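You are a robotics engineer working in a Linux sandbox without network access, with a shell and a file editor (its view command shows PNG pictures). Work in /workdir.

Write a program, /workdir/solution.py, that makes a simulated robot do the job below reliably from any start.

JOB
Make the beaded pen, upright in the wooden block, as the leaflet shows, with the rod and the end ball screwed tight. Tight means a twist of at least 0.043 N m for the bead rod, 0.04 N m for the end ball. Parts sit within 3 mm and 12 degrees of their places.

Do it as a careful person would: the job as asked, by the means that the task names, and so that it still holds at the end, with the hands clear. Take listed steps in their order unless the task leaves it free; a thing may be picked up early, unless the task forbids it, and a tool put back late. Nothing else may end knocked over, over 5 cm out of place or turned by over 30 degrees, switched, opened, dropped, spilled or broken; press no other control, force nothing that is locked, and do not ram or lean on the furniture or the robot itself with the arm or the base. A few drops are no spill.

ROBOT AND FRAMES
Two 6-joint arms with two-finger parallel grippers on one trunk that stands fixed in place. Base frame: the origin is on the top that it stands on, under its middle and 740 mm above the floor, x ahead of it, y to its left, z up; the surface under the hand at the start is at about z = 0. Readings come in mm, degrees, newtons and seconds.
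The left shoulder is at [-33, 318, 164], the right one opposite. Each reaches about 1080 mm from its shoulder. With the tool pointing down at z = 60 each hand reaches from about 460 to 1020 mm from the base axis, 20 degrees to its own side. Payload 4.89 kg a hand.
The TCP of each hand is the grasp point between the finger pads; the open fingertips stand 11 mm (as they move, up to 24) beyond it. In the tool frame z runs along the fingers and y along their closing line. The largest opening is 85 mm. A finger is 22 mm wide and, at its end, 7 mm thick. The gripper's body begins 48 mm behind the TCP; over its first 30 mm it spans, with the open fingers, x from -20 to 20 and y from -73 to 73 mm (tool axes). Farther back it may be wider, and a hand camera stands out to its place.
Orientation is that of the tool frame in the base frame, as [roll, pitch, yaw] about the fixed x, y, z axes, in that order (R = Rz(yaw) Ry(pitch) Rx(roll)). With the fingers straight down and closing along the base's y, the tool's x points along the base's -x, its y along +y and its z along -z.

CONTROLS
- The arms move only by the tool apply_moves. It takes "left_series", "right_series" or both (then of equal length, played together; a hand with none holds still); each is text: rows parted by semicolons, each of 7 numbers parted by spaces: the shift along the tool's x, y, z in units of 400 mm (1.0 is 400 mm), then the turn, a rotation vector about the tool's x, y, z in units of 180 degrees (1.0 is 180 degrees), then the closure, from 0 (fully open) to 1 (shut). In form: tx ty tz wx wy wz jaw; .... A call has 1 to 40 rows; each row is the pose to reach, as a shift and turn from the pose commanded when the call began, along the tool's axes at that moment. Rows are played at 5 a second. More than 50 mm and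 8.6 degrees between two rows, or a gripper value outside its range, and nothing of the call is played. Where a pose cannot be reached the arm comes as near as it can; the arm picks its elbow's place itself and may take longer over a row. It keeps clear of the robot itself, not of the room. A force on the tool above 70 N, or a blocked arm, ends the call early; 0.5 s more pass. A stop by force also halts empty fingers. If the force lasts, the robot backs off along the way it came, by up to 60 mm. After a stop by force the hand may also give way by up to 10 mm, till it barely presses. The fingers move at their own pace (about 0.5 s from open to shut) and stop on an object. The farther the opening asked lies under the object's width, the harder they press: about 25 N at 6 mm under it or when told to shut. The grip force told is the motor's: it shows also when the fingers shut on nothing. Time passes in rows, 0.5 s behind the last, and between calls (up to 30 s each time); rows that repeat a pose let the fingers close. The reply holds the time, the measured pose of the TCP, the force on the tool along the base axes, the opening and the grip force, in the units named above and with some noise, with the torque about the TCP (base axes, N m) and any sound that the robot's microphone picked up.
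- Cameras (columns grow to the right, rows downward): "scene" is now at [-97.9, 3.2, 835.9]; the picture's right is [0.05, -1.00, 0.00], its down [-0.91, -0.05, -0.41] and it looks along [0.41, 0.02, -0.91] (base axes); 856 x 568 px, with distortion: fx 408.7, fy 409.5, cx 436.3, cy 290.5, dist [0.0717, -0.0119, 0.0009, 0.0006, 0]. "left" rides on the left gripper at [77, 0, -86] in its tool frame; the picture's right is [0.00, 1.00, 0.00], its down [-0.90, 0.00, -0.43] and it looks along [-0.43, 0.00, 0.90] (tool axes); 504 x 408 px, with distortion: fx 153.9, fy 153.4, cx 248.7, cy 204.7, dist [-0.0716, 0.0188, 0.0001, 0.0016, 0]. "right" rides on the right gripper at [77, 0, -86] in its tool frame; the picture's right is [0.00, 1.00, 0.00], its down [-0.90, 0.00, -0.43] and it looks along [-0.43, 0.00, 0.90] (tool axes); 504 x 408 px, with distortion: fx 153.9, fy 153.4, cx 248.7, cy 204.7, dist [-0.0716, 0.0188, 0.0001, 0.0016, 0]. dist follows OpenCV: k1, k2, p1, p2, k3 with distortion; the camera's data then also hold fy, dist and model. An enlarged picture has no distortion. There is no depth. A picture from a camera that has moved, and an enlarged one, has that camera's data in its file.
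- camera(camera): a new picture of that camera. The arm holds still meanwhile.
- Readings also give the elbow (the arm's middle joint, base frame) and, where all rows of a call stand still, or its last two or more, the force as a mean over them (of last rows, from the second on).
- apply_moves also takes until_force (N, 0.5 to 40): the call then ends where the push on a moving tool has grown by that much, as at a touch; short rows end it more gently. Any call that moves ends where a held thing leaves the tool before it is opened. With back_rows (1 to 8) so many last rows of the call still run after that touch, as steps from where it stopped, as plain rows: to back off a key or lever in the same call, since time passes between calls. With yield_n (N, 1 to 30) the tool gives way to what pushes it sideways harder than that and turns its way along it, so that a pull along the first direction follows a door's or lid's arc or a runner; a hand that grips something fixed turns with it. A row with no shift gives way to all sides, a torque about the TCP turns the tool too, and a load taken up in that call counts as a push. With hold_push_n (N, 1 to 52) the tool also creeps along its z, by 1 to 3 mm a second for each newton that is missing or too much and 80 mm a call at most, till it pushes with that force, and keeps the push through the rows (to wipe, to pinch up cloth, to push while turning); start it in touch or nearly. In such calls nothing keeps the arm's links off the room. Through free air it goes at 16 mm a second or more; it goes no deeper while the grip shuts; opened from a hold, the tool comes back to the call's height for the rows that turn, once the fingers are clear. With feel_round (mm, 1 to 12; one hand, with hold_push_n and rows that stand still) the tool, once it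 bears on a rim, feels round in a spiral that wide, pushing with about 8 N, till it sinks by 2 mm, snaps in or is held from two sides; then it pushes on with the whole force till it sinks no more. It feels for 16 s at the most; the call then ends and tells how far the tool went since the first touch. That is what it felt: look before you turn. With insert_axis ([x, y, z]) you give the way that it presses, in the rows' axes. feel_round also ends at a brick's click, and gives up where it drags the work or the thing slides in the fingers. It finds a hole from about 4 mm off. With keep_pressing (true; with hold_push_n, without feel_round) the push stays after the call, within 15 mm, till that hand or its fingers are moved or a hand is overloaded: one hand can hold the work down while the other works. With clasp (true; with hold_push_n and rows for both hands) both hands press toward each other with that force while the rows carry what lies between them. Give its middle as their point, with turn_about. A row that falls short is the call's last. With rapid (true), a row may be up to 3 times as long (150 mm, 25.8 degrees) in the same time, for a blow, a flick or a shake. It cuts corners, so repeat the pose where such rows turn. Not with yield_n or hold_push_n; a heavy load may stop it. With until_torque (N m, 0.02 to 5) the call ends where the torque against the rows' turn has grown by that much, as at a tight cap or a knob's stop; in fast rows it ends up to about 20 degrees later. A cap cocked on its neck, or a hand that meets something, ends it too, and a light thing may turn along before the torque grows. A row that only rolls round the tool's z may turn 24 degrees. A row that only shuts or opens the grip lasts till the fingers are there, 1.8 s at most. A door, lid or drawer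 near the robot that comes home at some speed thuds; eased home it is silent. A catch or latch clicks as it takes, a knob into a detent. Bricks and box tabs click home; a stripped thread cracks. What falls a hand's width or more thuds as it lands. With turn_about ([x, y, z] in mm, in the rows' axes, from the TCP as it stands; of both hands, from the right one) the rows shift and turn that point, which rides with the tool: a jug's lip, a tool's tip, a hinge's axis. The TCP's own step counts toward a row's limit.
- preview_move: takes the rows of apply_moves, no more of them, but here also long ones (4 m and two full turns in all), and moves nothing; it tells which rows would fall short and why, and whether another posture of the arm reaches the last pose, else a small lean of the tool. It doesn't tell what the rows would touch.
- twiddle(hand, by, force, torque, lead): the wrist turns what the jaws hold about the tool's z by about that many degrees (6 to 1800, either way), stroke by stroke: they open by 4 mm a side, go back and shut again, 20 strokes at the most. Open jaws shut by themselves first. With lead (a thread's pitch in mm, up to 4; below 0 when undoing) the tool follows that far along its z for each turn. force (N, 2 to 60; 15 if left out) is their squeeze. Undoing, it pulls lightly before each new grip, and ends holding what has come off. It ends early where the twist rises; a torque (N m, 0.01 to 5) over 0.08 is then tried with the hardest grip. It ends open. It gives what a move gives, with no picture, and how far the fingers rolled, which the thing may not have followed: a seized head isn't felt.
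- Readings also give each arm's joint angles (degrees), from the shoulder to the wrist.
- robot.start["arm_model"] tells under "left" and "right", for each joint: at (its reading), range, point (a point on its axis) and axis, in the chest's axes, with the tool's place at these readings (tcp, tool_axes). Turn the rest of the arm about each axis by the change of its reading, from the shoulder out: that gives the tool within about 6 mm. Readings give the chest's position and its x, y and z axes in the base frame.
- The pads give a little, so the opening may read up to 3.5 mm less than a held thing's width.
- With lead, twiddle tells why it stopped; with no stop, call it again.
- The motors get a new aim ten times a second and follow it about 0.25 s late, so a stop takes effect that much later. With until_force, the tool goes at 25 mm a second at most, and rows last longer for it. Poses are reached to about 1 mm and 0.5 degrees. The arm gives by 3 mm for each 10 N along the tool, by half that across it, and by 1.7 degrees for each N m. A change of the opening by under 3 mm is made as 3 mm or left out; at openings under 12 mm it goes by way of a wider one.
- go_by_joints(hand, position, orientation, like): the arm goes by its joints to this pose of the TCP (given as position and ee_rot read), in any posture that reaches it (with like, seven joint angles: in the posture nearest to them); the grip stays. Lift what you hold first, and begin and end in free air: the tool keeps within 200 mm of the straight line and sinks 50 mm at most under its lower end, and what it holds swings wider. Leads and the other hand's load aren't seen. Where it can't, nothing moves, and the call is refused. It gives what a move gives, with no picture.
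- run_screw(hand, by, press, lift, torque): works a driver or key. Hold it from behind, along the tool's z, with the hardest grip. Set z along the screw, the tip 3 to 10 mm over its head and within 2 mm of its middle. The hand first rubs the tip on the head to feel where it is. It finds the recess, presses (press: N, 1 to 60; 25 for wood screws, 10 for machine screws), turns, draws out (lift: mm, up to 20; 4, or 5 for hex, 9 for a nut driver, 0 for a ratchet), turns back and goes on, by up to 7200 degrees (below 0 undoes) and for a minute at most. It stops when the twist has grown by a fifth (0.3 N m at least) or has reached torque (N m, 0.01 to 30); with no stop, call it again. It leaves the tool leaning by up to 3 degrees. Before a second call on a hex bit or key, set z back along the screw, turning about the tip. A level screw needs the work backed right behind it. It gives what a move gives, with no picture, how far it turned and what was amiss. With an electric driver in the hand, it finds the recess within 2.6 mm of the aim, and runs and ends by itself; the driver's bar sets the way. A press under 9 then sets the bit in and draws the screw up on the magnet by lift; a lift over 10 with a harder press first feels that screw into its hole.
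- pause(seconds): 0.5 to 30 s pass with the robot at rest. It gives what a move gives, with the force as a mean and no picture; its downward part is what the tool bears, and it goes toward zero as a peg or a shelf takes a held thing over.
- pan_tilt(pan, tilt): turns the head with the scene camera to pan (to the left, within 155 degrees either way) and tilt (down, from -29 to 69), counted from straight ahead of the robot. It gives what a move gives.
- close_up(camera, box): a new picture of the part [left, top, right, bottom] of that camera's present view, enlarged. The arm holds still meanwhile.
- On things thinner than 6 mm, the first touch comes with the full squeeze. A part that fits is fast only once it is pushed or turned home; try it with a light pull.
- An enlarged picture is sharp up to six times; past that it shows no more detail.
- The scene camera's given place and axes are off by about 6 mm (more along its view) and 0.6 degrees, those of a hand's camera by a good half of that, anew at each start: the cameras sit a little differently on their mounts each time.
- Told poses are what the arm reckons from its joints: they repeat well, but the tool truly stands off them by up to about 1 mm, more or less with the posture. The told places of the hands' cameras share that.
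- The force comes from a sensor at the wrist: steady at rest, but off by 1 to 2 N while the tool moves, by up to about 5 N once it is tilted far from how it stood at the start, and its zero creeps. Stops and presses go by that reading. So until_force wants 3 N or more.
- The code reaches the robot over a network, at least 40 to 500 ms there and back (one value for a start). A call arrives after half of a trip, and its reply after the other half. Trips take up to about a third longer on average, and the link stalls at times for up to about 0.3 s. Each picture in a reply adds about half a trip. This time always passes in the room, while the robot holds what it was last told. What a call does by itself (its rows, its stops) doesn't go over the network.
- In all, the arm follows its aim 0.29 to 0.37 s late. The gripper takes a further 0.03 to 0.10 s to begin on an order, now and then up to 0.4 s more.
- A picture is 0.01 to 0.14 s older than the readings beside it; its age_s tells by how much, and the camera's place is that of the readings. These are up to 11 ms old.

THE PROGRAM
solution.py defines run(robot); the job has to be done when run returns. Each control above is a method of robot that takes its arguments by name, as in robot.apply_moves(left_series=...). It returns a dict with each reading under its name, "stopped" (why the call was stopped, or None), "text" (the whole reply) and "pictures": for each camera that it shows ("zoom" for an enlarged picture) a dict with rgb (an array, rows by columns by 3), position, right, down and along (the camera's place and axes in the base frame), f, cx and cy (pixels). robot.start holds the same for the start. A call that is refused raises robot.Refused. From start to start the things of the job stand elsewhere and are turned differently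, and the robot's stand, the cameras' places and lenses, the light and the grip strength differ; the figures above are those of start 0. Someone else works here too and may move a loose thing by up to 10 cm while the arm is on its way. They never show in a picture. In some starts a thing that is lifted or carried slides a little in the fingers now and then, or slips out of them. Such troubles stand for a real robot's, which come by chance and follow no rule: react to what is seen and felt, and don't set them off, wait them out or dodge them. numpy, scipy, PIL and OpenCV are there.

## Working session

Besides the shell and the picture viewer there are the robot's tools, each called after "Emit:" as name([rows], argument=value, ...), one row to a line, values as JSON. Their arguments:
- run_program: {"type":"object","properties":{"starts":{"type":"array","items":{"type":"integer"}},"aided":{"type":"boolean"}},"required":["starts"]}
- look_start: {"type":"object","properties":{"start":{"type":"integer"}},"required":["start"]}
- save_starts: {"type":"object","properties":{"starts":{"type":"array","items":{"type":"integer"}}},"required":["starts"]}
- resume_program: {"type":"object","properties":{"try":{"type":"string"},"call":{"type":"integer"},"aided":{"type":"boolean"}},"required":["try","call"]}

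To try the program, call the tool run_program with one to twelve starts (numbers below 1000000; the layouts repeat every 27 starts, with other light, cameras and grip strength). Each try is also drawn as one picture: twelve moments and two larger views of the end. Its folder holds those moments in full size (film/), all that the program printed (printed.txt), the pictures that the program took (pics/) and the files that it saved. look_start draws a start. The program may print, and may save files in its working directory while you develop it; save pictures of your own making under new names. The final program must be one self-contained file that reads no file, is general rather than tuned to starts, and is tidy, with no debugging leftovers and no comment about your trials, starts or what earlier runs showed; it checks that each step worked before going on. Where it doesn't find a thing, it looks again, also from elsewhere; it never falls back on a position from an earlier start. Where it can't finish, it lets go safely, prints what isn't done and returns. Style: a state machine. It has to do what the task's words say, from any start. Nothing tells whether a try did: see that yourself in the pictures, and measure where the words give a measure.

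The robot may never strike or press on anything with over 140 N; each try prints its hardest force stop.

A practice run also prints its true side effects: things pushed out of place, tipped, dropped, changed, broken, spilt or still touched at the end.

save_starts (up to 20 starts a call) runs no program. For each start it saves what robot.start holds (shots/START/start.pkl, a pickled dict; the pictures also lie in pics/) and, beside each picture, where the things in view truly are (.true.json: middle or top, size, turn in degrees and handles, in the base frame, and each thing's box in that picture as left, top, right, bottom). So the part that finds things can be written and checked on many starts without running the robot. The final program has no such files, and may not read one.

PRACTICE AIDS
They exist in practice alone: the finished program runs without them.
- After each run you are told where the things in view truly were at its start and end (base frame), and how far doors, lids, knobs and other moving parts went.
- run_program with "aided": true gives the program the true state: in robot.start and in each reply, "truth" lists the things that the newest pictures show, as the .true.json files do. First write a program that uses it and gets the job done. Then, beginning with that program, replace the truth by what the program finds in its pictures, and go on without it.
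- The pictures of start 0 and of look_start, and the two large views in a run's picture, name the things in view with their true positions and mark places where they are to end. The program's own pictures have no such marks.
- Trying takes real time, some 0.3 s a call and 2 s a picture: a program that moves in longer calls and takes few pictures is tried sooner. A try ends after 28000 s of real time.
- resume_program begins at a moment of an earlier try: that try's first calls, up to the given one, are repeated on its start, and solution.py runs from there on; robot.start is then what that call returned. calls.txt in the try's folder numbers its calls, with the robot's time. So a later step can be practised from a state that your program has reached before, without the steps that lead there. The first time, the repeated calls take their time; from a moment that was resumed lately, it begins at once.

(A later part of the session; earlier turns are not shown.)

```bash
cd /workdir && cat src/c_view.py src/d_things.py
```

```text
# --------------------------------------------------------------------------- pictures


def to_pixels(seen, lens):
    """Pixels of points that are given in the camera's own axes."""
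    x, y = np.moveaxis(seen[..., :2] / np.maximum(seen[..., 2:], 1.0), -1, 0)
    if "dist" in lens:
        k1, k2, p1, p2, k3 = lens["dist"]
        r2 = x * x + y * y
        radial = 1 + r2 * (k1 + r2 * (k2 + r2 * k3))
        x, y = (x * radial + 2 * p1 * x * y + p2 * (r2 + 2 * x * x),
                y * radial + 2 * p2 * x * y + p1 * (r2 + 2 * y * y))
    return np.stack([lens["cx"] + lens["f"] * x, lens["cy"] + lens.get("fy", lens["f"]) * y], axis=-1)


def sample(image, pixels):
    """Bilinear values of an image at an N x 2 array of pixels, zero outside."""
    height, width = image.shape[:2]
    inside = (pixels >= 0).all(1) & (pixels[:, 0] < width - 1) & (pixels[:, 1] < height - 1)
    pixels = np.where(inside[:, None], pixels, 0)
    (u, v), (a, b) = pixels.astype(int).T, (pixels % 1).T[:, :, None]
    mixed = ((image[v, u] * (1 - a) + image[v, u + 1] * a) * (1 - b)
             + (image[v + 1, u] * (1 - a) + image[v + 1, u + 1] * a) * b)
    return mixed * inside[:, None]


class View:
    """A hand camera's picture with its corrected pose, and the tool's pose at that moment."""

    def __init__(self, picture, hand):
        self.lens = picture
        self.rgb = picture["rgb"].astype(np.float32)
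        self.told_eye = np.array(picture["position"], float)
        self.told_axes = np.column_stack([picture[k] for k in ("right", "down", "along")])
        self.tool_axes = self.told_axes @ CAMERA_AXES_IN_TOOL.T
        self.tool_place = self.told_eye - self.tool_axes @ CAMERA_IN_TOOL
        self.correct(hand.camera_shift, hand.camera_turn)
        smooth = cv2.GaussianBlur(np.sqrt(self.rgb), (0, 0), 1.1)
        self.slopes = np.dstack([cv2.Sobel(smooth, cv2.CV_32F, *d, ksize=3) / 8 for d in ((1, 0), (0, 1))])

    def correct(self, shift, turn):
        """Apply the error of the camera's mounting, given in the tool's axes."""
        self.eye = self.told_eye + self.tool_axes @ shift
        self.axes = self.tool_axes @ turn @ self.tool_axes.T @ self.told_axes

    def pixels(self, points):
        return to_pixels((np.asarray(points, float) - self.eye) @ self.axes, self.lens)

    def grain(self, point):
        """The size of a pixel at a point."""
        return np.linalg.norm(point - self.eye) / self.lens["f"]

    def on_level(self, point, z):
        """Where the line of sight through a point meets the height z."""
        return self.eye + (point - self.eye) * (z - self.eye[2]) / (point[2] - self.eye[2])

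    def in_tool(self, point):
        return self.tool_axes.T @ (point - self.tool_place)

    def from_tool(self, point):
        return self.tool_place + self.tool_axes @ point

    def trace(self, outline):
        """Pixels, unit normals and weights along an outline: a list of (weight, curve in space)."""
        points, normals, weights = [], [], []
        for weight, curve in outline:
            line = self.pixels(curve)
            along = np.gradient(line, axis=0)
            points.append(line)
            normals.append(along[:, ::-1] * [1, -1] / (np.linalg.norm(along, axis=1, keepdims=True) + 1e-9))
            weights.append(np.full(len(line), weight / len(line)))
        weights = np.concatenate(weights)
        return np.vstack(points), np.vstack(normals), weights / weights[weights > 0].sum()

    @staticmethod
    def edginess(slopes, nx, ny):
        """0 to 1: how clearly an edge with that normal shows."""
        gx, gy = slopes[..., :3], slopes[..., 3:]
        across = np.linalg.norm(gx * nx + gy * ny, axis=-1)
        along = np.linalg.norm(gx * ny - gy * nx, axis=-1)
        strength = np.maximum(across - along, 0)
        return strength / (strength + 0.25)

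    def match(self, outline):
        """Up to 1: how well the picture's edges follow an outline. Curves of negative weight must not show."""
        points, normals, weights = self.trace(outline)
        return float(weights @ self.edginess(sample(self.slopes, points), normals[:, :1], normals[:, 1:]))

    def votes(self, shape, guess, spots, slack=0.0):
        """How well a shape would match at, or within `slack` of, each of the spots near a guess."""
        points, normals, weights = self.trace(shape(guess, self.eye))
        shifts = np.round(self.pixels(spots) - self.pixels(guess)).astype(int)
        width, height = np.ptp(shifts, axis=0) + 1
        padded = np.pad(self.slopes, ((height, height), (width, width), (0, 0)))
        tally = np.zeros((height, width))
        corners = np.round(points).astype(int) + shifts.min(axis=0) + [width, height]
        for (u, v), normal, weight in zip(corners, normals, weights):
            window = padded[max(v, 0):max(v + height, 0), max(u, 0):max(u + width, 0)]
            if window.shape[:2] == tally.shape:
                tally += weight * self.edginess(window, *normal)
        tally = maximum_filter(tally, 1 + 2 * round(slack / self.grain(guess)))
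        columns, rows = (shifts - shifts.min(axis=0)).T
        return tally[rows, columns]

    def find(self, shape, guess, radius, sideways=None):
        """Fit the outline shape(point, eye) near a guess, at its height. Gives the point and the match."""
        right, pitch = unit(at_height(self.axes[:, 0], 0)), self.grain(guess)
        spots = guess + box_points(radius, sideways or radius, 0, pitch) @ [np.cross(UP, right), right, UP]
        rough = spots[self.votes(shape, guess, spots).argmax()]
        best = minimize(lambda d: -self.match(shape(rough + [*d, 0], self.eye)), [0, 0], method="Nelder-Mead",
                        options={"initial_simplex": [[0, 0], [0.2, 0], [0, 0.2]], "xatol": 0.01, "fatol": 1e-3})
        return rough + [*best.x, 0], -best.fun

    def likely_spots(self, shape, middle, radius):
        """The few places on the level of `middle` where a shape matches best."""
        spots = middle + box_points(radius, radius, 0, self.grain(middle))
        votes, found = self.votes(shape, middle, spots), []
        for _ in range(8):
            found.append(spots[votes.argmax()])
            votes[np.linalg.norm(spots - found[-1], axis=1) < 8] = -1
        return found

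    def colour(self, point, radius, white):
        """Hue, saturation and brightness of a round thing where it is most colourful; highlights bleach the rest."""
        spots = np.vstack([globe(point, share * radius, self.eye) for share in (0.6, 0.75, 0.85)])
        colours = sample(self.rgb, self.pixels(spots)) / white
        chroma = np.ptp(colours, axis=1)
        hue, saturation, value = colorsys.rgb_to_hsv(*np.median(colours[chroma >= np.percentile(chroma, 60)], axis=0))
        return 360 * hue, saturation, value

    def plan(self, corner, shape, z, pitch):
        """The picture as a map of the level z: rows run along x and columns along y from `corner`."""
        i, j = np.indices(shape)
        grid = self.pixels(np.dstack([corner[0] + pitch * i, corner[1] + pitch * j, np.full(shape, z)]))
        return cv2.remap(self.rgb, grid.astype(np.float32), None, cv2.INTER_LINEAR, borderValue=(0, 0, 0))


def box_points(x, y, z, pitch):
    """Points that fill a box with these half sides."""
    sides = [np.arange(-half, half + 1e-6, step) for half, step in ((x, pitch), (y, pitch), (z, 0.5))]
    return np.stack(np.meshgrid(*sides), axis=-1).reshape(-1, 3)


def find_in_all(views, shape, guess, radius, rise):
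    """Where a shape matches in several views at once, up to `rise` above or below the guess, and how well."""
    spots = guess + box_points(radius, radius, rise, 0.2)
    rough = spots[sum(view.votes(shape, guess, spots, slack=0.3) for view in views).argmax()]
    points, matches = zip(*(view.find(shape, rough, 0.6) for view in views))
    sights = [unit(point - view.eye) for point, view in zip(points, views)]
    across = [np.eye(3) - np.outer(sight, sight) for sight in sights]
    crossing = np.linalg.solve(sum(across), sum(a @ view.eye for a, view in zip(across, views)))
    return crossing, float(np.mean(matches))


def ring(centre, radius, eye, start=-180, end=180):
    """An arc of a level circle; angle 0 is the side nearest to the eye."""
    near = np.arctan2(eye[1] - centre[1], eye[0] - centre[0])
    a = near + np.radians(np.linspace(start, end, int((radius + 1.5) * (end - start) / 40)))
    return centre + radius * np.column_stack([np.cos(a), np.sin(a), 0 * a])


def flanks(weight, point, radius, first, last, eye):
    """The outline of an upright cylinder that reaches from `first` to `last` above a point."""
    across = radius * unit(np.cross(UP, eye - point))
    axis = np.linspace(point + first * UP, point + last * UP, max(4, int(abs(last - first))))
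    return [(weight / 2, axis + side * across) for side in (-1, 1)]


def tipped(shape, axis):
    """The shape of a thing whose upright line points along `axis`."""
    turn = Rotation.align_vectors([axis], [UP])[0].as_matrix()

    def outline(point, eye):
        return [(weight, point + (curve - point) @ turn.T) for weight, curve in shape(point, point + (eye - point) @ turn)]
    return outline


def globe(centre, radius, eye):
    """The outline of a ball."""
    sight = unit(centre - eye)
    across = unit(np.cross(UP, sight))
    a = np.linspace(0, 2 * np.pi, 64)[:, None]
    return centre + radius * (np.cos(a) * across + np.sin(a) * np.cross(sight, across))




# --------------------------------------------------------------------------- the things

BLOCK_SIZE, BLOCK_TOP, HOLE_RADIUS = (100, 100), 46.0, 6.45
BOARD_SIZE, BOARD_TOP = (160, 180), 18.0
RACK_SIZE, RACK_OFFSET, RACK_TOP = (120, 26), 41.0, 48.0
MAP_CORNER, MAP_SHAPE, MAP_PITCH = np.array([-30.0, -570.0]), (200, 370), 3.0


def on_board(board, seat, z):
    """A place given along the sides of a board, which is a centre and a turn."""
    centre, turn = board
    return at_height(centre, z) + seat[0] * heading(turn) + seat[1] * heading(turn + 90)


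def warmth(rgb):
    return np.log(rgb[..., 0] + 8) - np.log(rgb[..., 2] + 8)


def darkness(rgb):
    return -np.log(rgb.max(axis=-1) + 8)


def boxes(view, quality, size, top, count):
    """The best (score, centre, turn) of boxes on the table whose colour has more of a quality than the table."""
    slopes = []
    for z in (top, 0.0):
        field = cv2.GaussianBlur(quality(view.plan(MAP_CORNER, MAP_SHAPE, z, MAP_PITCH)), (0, 0), 0.7)
        slope = np.dstack(np.gradient(field))
        slopes.append(slope / (np.linalg.norm(slope, axis=2, keepdims=True) + 0.06))
    span = int(np.hypot(*size) / 2 / MAP_PITCH) + 2
    offsets = MAP_PITCH * np.dstack(np.mgrid[-span:span + 1, -span:span + 1])
    turns = np.arange(0, 90 if size[0] == size[1] else 180, 2.5)
    scores = []
    for turn in turns:
        sides = []
        for side in range(4):
            outward, along = heading(turn + 90 * side)[:2], heading(turn + 90 * side + 90)[:2]
            line = (np.maximum(MAP_PITCH - np.abs(offsets @ outward - size[side % 2] / 2), 0)
                    * (np.abs(offsets @ along) < size[1 - side % 2] / 2 - 4))
            sides.append(np.maximum(*(cv2.filter2D(np.float32(slope @ -outward), -1, np.float32(line / line.sum()),
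                                                   borderType=cv2.BORDER_CONSTANT) for slope in slopes)))
        scores.append((np.mean(sides, axis=0) + np.min(sides, axis=0)) / 2)
    best, found = np.max(scores, axis=0), []
    for _ in range(count):
        i, j = np.unravel_index(best.argmax(), best.shape)
        turn = turns[np.argmax([score[i, j] for score in scores])]
        found.append((float(best[i, j]), at_height(MAP_CORNER + MAP_PITCH * np.array([i, j]), 0), float(turn)))
        cv2.circle(best, (int(j), int(i)), int(0.8 * min(size) / MAP_PITCH), 0, -1)
    return found


def survey(view):
    """The centre and turn of those of "block", "parts" and "beads" that a picture from high up shows."""
    layout = {"block": (centre, turn) for score, centre, turn in boxes(view, warmth, BLOCK_SIZE, BLOCK_TOP, 1)
              if score > 0.35}
    for score, centre, turn in boxes(view, darkness, BOARD_SIZE, BOARD_TOP, 3)[::-1]:
        one, other = (np.median(warmth(sample(view.rgb, view.pixels(
            [on_board((centre, turn), (x, y), RACK_TOP) for x in range(-48, 49, 4)]))))
            for y in (RACK_OFFSET, -RACK_OFFSET))
        log('board', score, centre[:2], turn, one - other)
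        if score > 0.32:
            layout["parts" if abs(one - other) > 0.25 else "beads"] = (centre, turn + 180 * (other > one))
    return layout


def hole(point, eye):
    return [(1, ring(point, HOLE_RADIUS, eye))]


def barrel_top(point, eye):
    return [(2, ring(point - 0.45 * UP, 4.5, eye)), (1, ring(point, 4.07, eye)), (1, ring(point, 3.6, eye)),
            (0.7, ring(point - 0.5 * UP, 3.1, eye, 100, 260)), *flanks(2, point, 6, -16, -6, eye)]


def barrel_foot(point, eye):
    return [(1, ring(point, 6.3, eye, -90, 90)), *flanks(3, point, 6, 2, 26, eye)]


def cartridge_top(bare):
    """The chamfered end of the cartridge, of which `bare` mm show."""
    def shape(point, eye):
        return [(2, ring(point, 1.65, eye)), (2, ring(point - 0.5 * UP, 2.2, eye)),
                *flanks(2, point, 2.2, -min(bare, 14), -2, eye)]
    return shape


def cartridge_shoulder(point, eye):
    return [(3, ring(point, 2.2, eye, -90, 90)), *flanks(3, point, 2.2, 1, 18, eye),
            *flanks(-1, point, 2.2, -9, -4, eye)]


def pinched_cartridge(point, eye):
    """The end of the cartridge while the fingers hide its sides."""
    return [(1, ring(point, 1.7, eye, -55, 55)), (2, ring(point, 1.7, eye, 125, 235))]


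def rod_tip(bare):
    """The chamfered end of the rod, of which `bare` mm show."""
    def shape(point, eye):
        return [(3, ring(point - 0.7 * UP, 1.2, eye)), (0.7, ring(point, 0.5, eye)),
                *flanks(3, point, 1.2, -min(bare, 22), -2, eye), *flanks(-1, point, 1.2, 2.5, 6.5, eye)]
    return shape


def rod_cap(point, eye):
    return [(4, ring(point, 5.15, eye)), (3, ring(point - UP, 6.15, eye)), (1, ring(point, 1.2, eye, -80, 80)),
            *flanks(1, point, 1.2, 6, 20, eye)]


def round_bead(radius):
    def shape(point, eye):
        return [(4, globe(point, radius, eye)), (1, ring(point + (radius - 1.9) * UP, 1.56, eye, -90, 90))]
    return shape


def spacer(point, eye):
    return [(2, ring(point + 1.2 * UP, 6, eye)), (1, ring(point + 2 * UP, 4.9, eye)), (1, ring(point + 2 * UP, 2.37, eye))]


def ball(point, eye):
    return [(1, globe(point, 5.7, eye))]


# `mark` is the height of the shape's point while the part is on its board, and `reach` how far beyond the
# TCP that point is held. `tint` tests hue, saturation and brightness. A long part's lead, the point that is
# aimed when it is put in, lies `drop` below that point.
Part = namedtuple("Part", "name width height mark reach shape tint seat drop", defaults=(None, None, 0))
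BARREL = Part("barrel", 12, 71, 89, -1, barrel_top, seat=(-35, RACK_OFFSET), drop=54)
CARTRIDGE = Part("cartridge", 4, 78, 96, 9, cartridge_top(48), seat=(35, RACK_OFFSET), drop=71)
ROD = Part("bead rod", 2.4, 96, 114, -20, rod_tip(76), seat=(-35, -45), drop=76)
BALL = Part("end ball", 12, 11, 31.8, 18, ball, seat=(35, -45))
PINK = Part("pink bead", 12, 10, 31, 18, round_bead(6.1), lambda h, s, v: 285 < h < 349 and s > 0.08 and v > 0.6)
GOLD = Part("gold spacer", 12, 4, 28, 19, spacer, lambda h, s, v: 10 < h < 80 or s < 0.25 and v > 0.7)
WHITE = Part("white bead", 14, 12, 32, 18, round_bead(7.1), lambda h, s, v: s < 0.27 and v > 0.65)
TEAL = Part("teal bead", 18, 16, 34, 18, round_bead(8.9), lambda h, s, v: 150 < h < 215 and s > 0.2)
YELLOW = Part("yellow bead", 14, 12, 32, 18, round_bead(7.1), lambda h, s, v: 25 < h < 80 and s >= 0.27)
BEADS = [PINK, GOLD, WHITE, TEAL, YELLOW, GOLD, PINK]
LEAFLET = [BARREL, CARTRIDGE, ROD, *BEADS, BALL]
BEAD_SEATS = [(x, y) for x in (-52, 0, 52) for y in (-55, 0, 55)]
# Flat places between the pegs, where a part can be set down.
FREE_PLACES = {"beads": [(x, y) for x in (-26, 26) for y in (-27, 27)], "parts": [(0, -12)]}

# Heights in the finished pen.
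BARREL_TOP, CARTRIDGE_TOP, CAP_TOP, ROD_TOP, BALL_CENTRE = 81.0, 90.0, 96.0, 172.0, 172.5
THREAD_LENGTH = 2.25


def recognise(view, white, part, guess, radius):
    """Where a part is near a guess, and how well it matches there; 0 if its colour is wrong."""
    point, match = view.find(part.shape, guess, radius)
    if part.tint:
        log('   tint', part.name, match, *view.colour(point, part.width / 2, white))
        match *= part.tint(*view.colour(point, part.width / 2, white))
    return point, match


def hole_axis(views, bead, centre):
    """The line of the hole through a loose bead, pointing upward: its mouth is a small dark patch in the views."""
    axes = np.array([np.sin(tilt) * heading(turn) + np.cos(tilt) * UP for tilt in np.radians(np.arange(0, 91, 5))
                     for turn in np.arange(0, 360, 5 / max(np.sin(tilt), 0.01))])
    darkest = np.zeros(len(axes))
    for view in views:
        point, _ = view.find(bead.shape, centre, 0.6)
        grain = view.grain(point)
        inside = np.zeros(view.rgb.shape[:2], np.uint8)
        cv2.fillPoly(inside, [view.pixels(globe(point, bead.width / 2 - 0.3, view.eye)).round().astype(int)], 1)
        light = np.log(cv2.GaussianBlur(view.rgb.sum(axis=2), (0, 0), 1) + 24) * inside
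        brush = cv2.getStructuringElement(cv2.MORPH_ELLIPSE, (2 * int(2 / grain) + 1,) * 2)
        patches = cv2.GaussianBlur(cv2.morphologyEx(light, cv2.MORPH_BLACKHAT, brush), (0, 0), 0.6 / grain)
        mouths = point + (bead.height / 2 - 0.6) * axes * np.sign(axes @ (view.eye - point))[:, None]
        darkest += np.sqrt(sample(patches[..., None], view.pixels(mouths))[:, 0])
    return axes[darkest.argmax()]


def clutter(layout, floor):
    """What stands on a surface, as rows of x, y and margin: pegs, and the sides of the rack, block and boards."""
    def sides(board, size, middle=(0, 0)):
        return [(*on_board(board, np.add(middle, np.multiply(size, spot)), 0)[:2], 2)
                for t in np.linspace(-0.5, 0.5, 40) for spot in ((t, -0.5), (t, 0.5), (-0.5, t), (0.5, t))]
    found = sides(layout["block"], BLOCK_SIZE) + sides(layout["parts"], RACK_SIZE, (0, RACK_OFFSET))
    for name, seats in (("beads", BEAD_SEATS), ("parts", (ROD.seat, BALL.seat))):
        if name in layout:
            found += [(*on_board(layout[name], seat, 0)[:2], 8) for seat in seats]
            found += sides(layout[name], BOARD_SIZE) if floor < BOARD_TOP else []
    return np.array(found)


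class Load:
    """A part in the fingers: its point and its upright line in the tool's axes, and the pose it was taken at."""

    def __init__(self, part, hand, point, upright):
        self.part, self.origin = part, (hand.aim, hand.yaw, hand.lean)
        self.point, self.axis = hand.axes.T @ (point - hand.place) * [1, 0, 1], hand.aim_axes.T @ upright

    @property
    def lead(self):
        return self.point - self.part.drop * self.axis

    @property
    def lean(self):
        """The hand's lean at which the part is upright."""
        return np.degrees(np.arctan2(self.axis[0], -self.axis[2]))

    def sight_line(self, hand, shape, point, slides=(0,)):
        """The camera's place and the way from there to a point of the load, or None if it does not show."""
        view = hand.zoom(hand.place + hand.axes @ point)
        shape = tipped(shape, view.tool_axes @ self.axis)
        found, match = max((view.find(shape, view.from_tool(point - slide * self.axis), 6, 2) for slide in slides),
                           key=lambda fit: fit[1])
        log('   line', view.in_tool(found), point, match, view)
        eye = view.in_tool(view.eye)
        return (eye, view.in_tool(found) - eye) if match > 0.33 else None

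    def gauge(self, hand):
        """See how the part sits now: it may have slid along the fingers, and the cartridge hangs askew.

        False if it does not show anywhere near its place.
        """
        shape, point = {ROD: (rod_cap, self.lead), CARTRIDGE: (pinched_cartridge, self.point)
                        }.get(self.part, (self.part.shape, self.point))
        if not (line := self.sight_line(hand, shape, point, (0, 10) if self.part.drop else (0,))):
            return False
        eye, sight = line
        self.point = self.point + eye + sight * (point[0] - eye[0]) / sight[0] - point
        if self.part is CARTRIDGE and (line := self.sight_line(hand, cartridge_shoulder, self.lead)):
            eye, sight = line
            self.axis = unit(self.point - eye - sight * (self.lead[2] - eye[2]) / sight[2])
        log('gauge', self.point, self.lead, self.lean, truth(None, self.part.name))
        return True
```

```bash
cd /workdir && sed -n 1,400p src/e_job.py
```

```text
# --------------------------------------------------------------------------- the job

TRAVEL, SEARCH_HEIGHT = 235.0, 320.0
BLOCK_TO_LEAFLET = 172.0
LOOKOUTS = [(290, 100, 380), (320, 180, 330), (330, 0, 400), (280, -80, 380)]
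# The left hand's way to its parking place, as x, y, z and yaw. It keeps the elbow in, off a wall beside the robot.
PARKING = [(300, 0, 300, 160), (300, 40, 520, 160), (220, 110, 660, 140), (90, 140, 690, 125)]
HOLD_HEIGHT, HOLD_REACH = 61.5, 16.0
# A part may have shifted or rolled in the fingers unseen, so later tries aim beside the place that was seen.
NUDGES = ((0, 0), (0, 0), (1.3, 0), (-1.3, 0), (0, 1.3), (0, -1.3), (2.6, 0), (-2.6, 0))
# The twist in N m that a thread has to bear, with a margin over what the job asks.
TIGHT = 0.055
MOST_TROUBLES, MOST_SET_DOWNS = 8, 14

Grip = namedtuple("Grip", "yaw lean merit")


class Job:
    """The state machine. Each state is a method that returns the next state."""

    def __init__(self, robot):
        self.robot, self.readings = robot, dict(robot.start)
        self.left, self.right = (Hand(robot, name, self.readings) for name in SIDE)
        self.hand, self.carrier, self.again = self.left, self.right, self.start
        self.step = 0
        self.layout, self.stock, self.surveys = {}, [], 0
        self.pen, self.source, self.leaflet_foot = np.zeros(3), None, None
        self.stray, self.hole_line, self.roll, self.set_downs = None, UP, 0.0, 0
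        self.load, self.misses, self.holding_barrel = None, 0, False

    @property
    def part(self):
        return LEAFLET[min(self.step, len(LEAFLET) - 1)]

    @property
    def board(self):
        return "beads" if self.part in BEADS else "parts"

    @property
    def stack(self):
        """The height on the rod up to which the beads reach so far."""
        return CAP_TOP + sum(part.height for part in LEAFLET[:self.step] if part in BEADS)

    # ---- getting about

    def other(self, hand):
        return self.left if hand is self.right else self.right

    def handiest(self, point):
        """The hand that fetches a loose part: for a bead the nearer one, unless its own base is in the way."""
        near, far = sorted((self.left, self.right), key=lambda hand: apart(hand.base, point))
        return self.right if self.part is BALL else near if apart(near.base, point) > 235 else far

    def follow(self, hand, way):
        side = SIDE[hand.name]
        for x, y, z, yaw in way:
            hand.go([x, side * y, z], 180 + side * (yaw - 180), 0)

    def park(self, hand):
        """Raise an arm over its own base, out of the other's way."""
        if not hand.parked:
            self.rise(hand)
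            self.follow(hand, PARKING[1:] if hand.aim[2] > 320 else PARKING)
            hand.parked = True

    def use(self, hand):
        """Make a hand the working one."""
        if not self.holding_barrel:
            self.park(self.other(hand))
        if hand.parked:
            hand.parked = False
            self.follow(hand, PARKING[-2:0:-1])
        self.hand = hand
        return hand

    def rise(self, hand):
        if hand.lean > 50:
            hand.go(at_height(hand.aim, 280))
            hand.go(at_height(hand.aim, 340), lean=0)
        elif hand.aim[2] < TRAVEL - 2:
            hand.go(at_height(hand.aim, TRAVEL))

    def travel(self, place, yaw, lean=0.0):
        """Go up and across, to stand above a place at the travelling height. Past the leaflet the way is higher."""
        hand = self.hand
        self.rise(hand)
        if max(hand.aim[0], place[0]) > self.leaflet_foot + 50:
            hand.go(at_height(hand.aim, SEARCH_HEIGHT))
            hand.go(at_height(place, SEARCH_HEIGHT), yaw, lean)
        hand.go(at_height(place, max(TRAVEL, place[2])), yaw, lean, rest=2)

    def lower(self, place, yaw=None, lean=None):
        """Go down through what should be free air. A moving hand's force reading is rough, so one stop is retried."""
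        if not self.hand.slide(place, yaw, lean, step=5, until_force=5, rest=2):
            self.hand.go(place, yaw, lean, step=3, until_force=6, rest=2)

    def obstacles(self, hand, pen=True):
        """Balls that a hand keeps clear of, with their margins. The two tools may work close together."""
        other = self.other(hand).posture()
        found = [np.vstack([MAST, other.root, other.limb, other.wrist]) + [0, 0, 0, 12], other.tool - [0, 0, 0, 10]]
        if pen:
            found.append(capsule(at_height(self.pen, BLOCK_TOP), at_height(self.pen, ROD_TOP + 8), 12))
        return np.vstack(found)

    def find_grip(self, point, reach, leans=(0,), swing=0.0, pen=True, yaws=None):
        """The best Grip with which the working hand has room to hold a point and to swing clockwise round it."""
        hand, options = self.hand, []
        obstacles, neutral = self.obstacles(hand, pen), hand.posture(point).neutral_yaw
        turns = np.arange(swing - 150, 151, 10) if yaws is None else (np.array(yaws) - neutral + 180) % 360 - 180
        for rank, lean in enumerate(leans):
            for yaw in neutral + turns:
                poses = [(point - reach * attitude(y, lean)[:, 2], y, lean)
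                         for y in np.linspace(yaw, yaw - swing, 1 + int(np.ceil(swing / 45)))]
                poses.insert(0, (poses[0][0] + 60 * UP, yaw, lean))
                room = min(hand.posture(*pose).room(obstacles, self.leaflet_foot) for pose in poses)
                options.append((min(room, 30) - 0.03 * abs(yaw - swing / 2 - neutral) - 5 * rank, poses))
        for merit, poses in sorted(options, key=lambda option: -option[0])[:25]:
            place, yaw, lean = poses[0]
            above = at_height(place, max(TRAVEL, place[2]))
            halfway = ((hand.aim + above) / 2, (hand.yaw + yaw) / 2, lean)
            if merit > -20 and hand.can_reach([halfway, (above, yaw, lean), *poses]):
                log('grip', yaw, lean, merit)
                return Grip(yaw, lean, merit)
        return None

    def choose_grip(self, point, reach, leans=(0,), **needs):
        grip = self.find_grip(point, reach, leans, **needs)
        if not grip:
            raise Trouble(f"the {self.hand.name} hand finds no room at {np.round(point)}")
        return grip.yaw, grip.lean

    # ---- looking

    def look_round(self, wanted):
        """Find the block and the boards from above, from one lookout after another till `wanted` shows."""
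        hand = self.hand
        for _ in LOOKOUTS:
            self.rise(hand)
            x, beyond, z = LOOKOUTS[self.surveys % len(LOOKOUTS)]
            hand.go([x, self.pen[1] - SIDE[hand.name] * beyond, z], 180, 0, rest=2)
            view = hand.look()
            table = view.plan(MAP_CORNER, MAP_SHAPE, 0, MAP_PITCH)
            hand.white = np.median(table[table.min(axis=2) > 0], axis=0)
            seen = survey(view)
            self.layout.update(seen)
            log('layout', seen)
            if "block" in seen and wanted in seen:
                if apart(self.pen, self.layout["block"][0]) > 6:
                    self.pen = self.layout["block"][0]
                if self.leaflet_foot is None:
                    self.leaflet_foot = self.pen[0] + BLOCK_TO_LEAFLET
                return
            self.surveys += 1
        raise Trouble(f"the {wanted} cannot be seen")

    def sight(self, shape, guess, radius, what, least=0.4):
        """Find a shape near a guess in an enlarged picture. Gives the point and the view."""
        view = self.hand.zoom(guess)
        point, match = view.find(shape, guess, radius)
        log('sight', what, point, point - guess, match, view)
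        if match < least:
            raise Trouble(f"the {what} is not where it should be")
        return point, view

    def pinpoint(self, shape, z, what, turn, rise=0.0, least=0.4):
        """Place a shape on the pen from two sides; between the pictures the hand turns round the pen."""
        hand, guess = self.hand, at_height(self.pen, z)
        views = [hand.zoom(guess)]
        hand.go(yaw=hand.yaw + turn, about=guess, rest=2)
        views.append(hand.zoom(guess))
        point, match = find_in_all(views, shape, guess, 9, rise)
        log('pinpoint', what, point, point - guess, match, views)
        if match < least:
            raise Trouble(f"the {what} is not where it should be")
        return point

    def look_down(self, shape, z, what, rise=0.0):
        """Place a shape on the pen with the empty hand, which ends above it."""
        yaw, _ = self.choose_grip(at_height(self.pen, TRAVEL), 0, swing=90, pen=False)
        self.travel(self.pen, yaw)
        return self.pinpoint(shape, z, what, -90, rise)

    def calibrate_camera(self, hand):
        """Learn how the camera sits on a hand by looking at the block's hole from all round."""
        self.use(hand)
        hand.camera_shift, hand.camera_turn = np.zeros(3), np.eye(3)
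        self.look_round("block")
        spot, sightings = at_height(self.pen, BLOCK_TOP), []
        neutral = hand.posture(spot + 50 * UP).neutral_yaw
        self.travel(spot, neutral)

        def misses(x):
            hand.camera_shift, hand.camera_turn = x[:3], Rotation.from_rotvec(x[3:6], degrees=True).as_matrix()
            found = []
            for view, pixel in sightings:
                view.correct(hand.camera_shift, hand.camera_turn)
                found += list((view.pixels(at_height(x[6:], BLOCK_TOP)) - pixel) * view.grain(spot))
            return np.concatenate([found, x[:3] / 30, x[3:6] / 3.5])

        for turn, height, back in ((0, 200, 0), (-90, 130, 0), (-90, 85, 0), (0, 85, 60), (0, 85, 0),
                                   (90, 85, 0), (90, 160, 60)):
            hand.go(at_height(spot, height) - back * heading(neutral + turn), neutral + turn, rest=2)
            point, view = self.sight(hole, spot, 14 if len(sightings) < 2 else 5, "block's hole")
            sightings.append((view, view.pixels(point)))
            fit = least_squares(misses, [0, 0, 0, 0, 0, 0, *spot[:2]])
            worst, spot = np.abs(misses(fit.x)[:-6]).max(), at_height(fit.x[6:], BLOCK_TOP)
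        log('calibration', hand.name, fit.x, worst)
        if worst > 0.6:
            raise Trouble("the views of the block's hole do not agree")
        self.pen, hand.calibrated = spot, True

    def take_stock(self, turn):
        """Tell which bead stands on each peg of the bead board, with the camera turned aside by `turn`."""
        self.look_round("beads")
        hand, board = self.hand, self.layout["beads"]
        self.travel(board[0] + [25, 50, 0], hand.posture(at_height(board[0], TRAVEL)).neutral_yaw + turn)
        self.stock = []
        for seat in BEAD_SEATS:
            view = hand.zoom(on_board(board, seat, PINK.mark))
            kinds = [(*recognise(view, hand.white, bead, on_board(board, seat, bead.mark), 10), bead)
                     for bead in dict.fromkeys(BEADS)]
            point, match, bead = max(kinds, key=lambda kind: kind[1])
            log('stock', seat, bead.name, match, point, view)
            if match > 0.45:
                self.stock.append((match, bead, point))

    def examine(self, above, guesses):
        """Look for the loose part at the guesses, from three sides. Gives its place, or None, and the views."""
        part, hand, views = self.part, self.hand, []
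        for swing in (120, 60):
            if grip := self.find_grip(above, 0, swing=swing):
                break
        else:
            return None, views
        self.travel(above, grip.yaw)
        self.lower(above)
        for turn in (0, swing / 2, swing):
            hand.go(yaw=grip.yaw - turn, rest=2)
            views.append(hand.zoom(np.mean(guesses, axis=0)))
        point, match = max((find_in_all(views, part.shape, guess, 4, 1.5) for guess in guesses), key=lambda fit: fit[1])
        log('examine', point, match, views, truth(self, part.name))
        likeness = {kind: sum(recognise(view, hand.white, kind, point, 1)[1] for view in views)
                    for kind in {part, *BEADS}}
        log('   like', {k.name: round(v, 2) for k, v in likeness.items()})
        return point if match > 0.35 and likeness[part] >= max(0.4, *likeness.values()) else None, views

    def scan(self, patch, known):
        """For each new thing on a patch that is shaped like the loose part, yield the places where it may lie."""
        part, hand = self.part, self.use(self.handiest(patch))
        for back in (0, 60, 120):
            above = at_height(patch + back * unit(self.pen - patch), SEARCH_HEIGHT)
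            if grip := self.find_grip(above, 0):
                break
        else:
            return
        self.travel(above, grip.yaw)
        view = hand.zoom(patch, 5)
        fits = [view.find(part.shape, guess, 1.5) for guess in view.likely_spots(part.shape, patch, 80)]
        log('search', hand.name, patch, back, view, [(p.round(), round(m, 2)) for p, m in fits if m > 0.25])
        for sighted, match in sorted(fits, key=lambda fit: apart(fit[0], patch)):
            if match < 0.45 or any(apart(sighted, spot) < 7 for spot in known):
                continue
            known.append(sighted)
            guesses = [view.on_level(sighted, floor + part.height / 2 + 0.5) for floor in (0, BOARD_TOP)]
            # The leaflet pictures the parts, so over there the height is made sure of before a hand goes down.
            if sighted[0] > self.leaflet_foot:
                self.use(hand)
                if self.examine(above, guesses)[0] is None:
                    continue
            yield guesses

    # ---- handling

    def grip(self, part):
        opening = self.hand.set_fingers(0)
        log('gripped', opening, self.hand.reading('gripper_force'), self.hand.reading('contact_force'))
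        if abs(opening - part.width) > 2:
            raise Trouble(f"the fingers shut to {opening:.1f} mm on the {part.name}")

    def lift(self, upright):
        """Grip the part at its source and lift it clear; `upright` is the line that is to stand upright."""
        hand = self.hand
        self.grip(self.part)
        self.load = Load(self.part, hand, self.source, upright)
        self.again = {BARREL: self.seat_barrel, CARTRIDGE: self.seat_cartridge, ROD: self.set_rod,
                      BALL: self.set_ball}.get(self.part, self.thread_bead if upright[2] == 1 else self.set_down)
        hand.go(hand.aim + 40 * UP, step=8)
        return self.again

    def let_go(self):
        self.hand.set_fingers(self.part.width + 8)
        self.load, self.misses = None, 0

    def hand_place(self, point, yaw):
        """Where the hand stands when the load is upright with its lead at a point."""
        return point - attitude(yaw, self.load.lean) @ self.load.lead

    def clear_of(self, height):
        """The height of the load's lead at which the fingertips stand just above a height."""
        return height + 2 + FINGERTIP + abs(self.load.lean) / 5 - self.load.lead[2]

    def check_load(self):
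        if abs(self.carrier.opening - self.part.width) > 2:
            raise Trouble("it has slipped from its place in the fingers")

    def aim_at(self, shape, mouth, what, hover, turn=0):
        """Bring the load's lead to the height `hover`, over a shape at the height `mouth` on the pen.

        The hand keeps room to turn clockwise by `turn` there. Gives the shape's place.
        """
        hand, load = self.hand, self.load
        deepest = at_height(self.pen, mouth - min(load.part.drop, 30))
        first, _ = self.choose_grip(deepest, load.lead[2], (load.lean,), swing=80 + turn, pen=False)
        spot = at_height(self.pen, hover) - (10 * heading(first) if load.part.drop else 0)
        if apart(hand.aim, self.hand_place(spot, first)) > 25:
            self.travel(self.hand_place(spot, first), first, load.lean)
        hand.go(at_height(self.hand_place(spot, first), hand.aim[2]), first, rest=2)
        self.check_load()
        if load.part in (BARREL, ROD) and not load.gauge(hand):
            self.again = self.put_back
            raise Trouble("it has slid too far in the fingers")
        self.lower(self.hand_place(spot, first), first, load.lean)
        target = self.pinpoint(shape, mouth, what, -80)
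        self.check_load()
        load.gauge(hand)
        yaw = hand.yaw
        if abs(load.lean - hand.lean) > 6:
            yaw, _ = self.choose_grip(deepest, load.lead[2], (load.lean,), pen=False)
        along, across = NUDGES[self.misses]
        aim = at_height(target, hover) + along * heading(yaw) + across * heading(yaw + 90)
        hand.go(self.hand_place(aim, yaw), yaw, load.lean, rest=2)
        return target

    def lead_height(self):
        return (self.hand.place + self.hand.axes @ self.load.lead)[2]

    def sink(self, height, force, step):
        """Lower the load till its lead is at a height or it touches. True if it touched."""
        hand = self.hand
        touched = hand.feel(hand.aim + (height - (hand.aim + hand.aim_axes @ self.load.lead)[2]) * UP, force, step)
        log('sink', height, touched, self.lead_height(), hand.reading('contact_force'))
        return touched

    def enters(self, near, inside):
        """Lower the load briskly to `near` and gently on to `inside`. True if it got there."""
        if not self.sink(near, 5, 5) or self.lead_height() > near:
            self.sink(inside, 3, 0.7)
        return self.lead_height() < inside + 0.7

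    def hold_barrel(self):
        """The barrel turns freely in the block, so the left hand holds it from the side."""
        if self.holding_barrel:
            return
        hand = self.use(self.left)
        obstacles, axis = self.obstacles(hand, pen=False), at_height(self.pen, HOLD_HEIGHT)
        # Where the rack is near, the hand comes down more steeply, so that the gripper's body clears it.
        rack = min(apart(axis, on_board(self.layout["parts"], (x, RACK_OFFSET), 0)) for x in range(-60, 61, 20))
        lean = np.interp(rack, (107, 147), (66, 73))

        def room(yaw):
            along = attitude(yaw, lean)[:, 2]
            places = [axis - (HOLD_REACH + back) * along + rise * UP for back, rise in ((0, 0), (40, 0), (40, 160))]
            return min(hand.posture(place, yaw, lean).room(obstacles, self.leaflet_foot) for place in places)
        yaw = max(range(205, 281, 5), key=lambda yaw: min(room(yaw), 60) - 0.2 * abs(yaw - 240))
        log('hold', yaw, lean, [round(room(y)) for y in range(205, 281, 5)])
        ready = axis - (HOLD_REACH + 40) * attitude(yaw, lean)[:, 2]
        hand.go(at_height(ready, 340), yaw, 0, opening=36)
        hand.go(at_height(ready, 280), yaw, lean)
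        hand.go(at_height(ready, 200))
        self.lower(ready)
        foot, view = self.sight(barrel_foot, at_height(self.pen, BLOCK_TOP), 5, "barrel", 0.4)
        # This slanting view tells the barrel's place across the fingers better than its distance.
        across = view.tool_axes[:, 1]
        self.lower(hand.aim + axis + across * (across @ (foot - axis)) - view.from_tool([0, 0, HOLD_REACH]))
        self.holding_barrel = True
        self.grip(BARREL)

    def release_barrel(self):
        if self.holding_barrel:
            self.park(self.right)
            hand = self.hand = self.left
            hand.set_fingers(30)
            hand.go(hand.aim - 40 * hand.aim_axes[:, 2], step=15)
            self.holding_barrel = False
            self.rise(hand)

    def wrench(self, part, axis, spin, strain):
        """Grip, turn clockwise and let go. Gives the most twist that was felt.

        The hand spins by up to `spin`; where that is cut short or none, it turns on in small steps, by up to
        `strain`, and weighs the twist at each, because a faceted part slips through the fingers by fits.
        """
        hand, felt = self.hand, []
        self.grip(part)
        last = hand.yaw - spin - strain
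        if not spin or not hand.slide(yaw=hand.yaw - spin, about=axis, until_torque=TIGHT):
            for yaw in np.arange(hand.yaw - 8, max(last, hand.yaw - strain) - 0.1, -8):
                hand.go(yaw=yaw, about=axis, turn_step=4)
```

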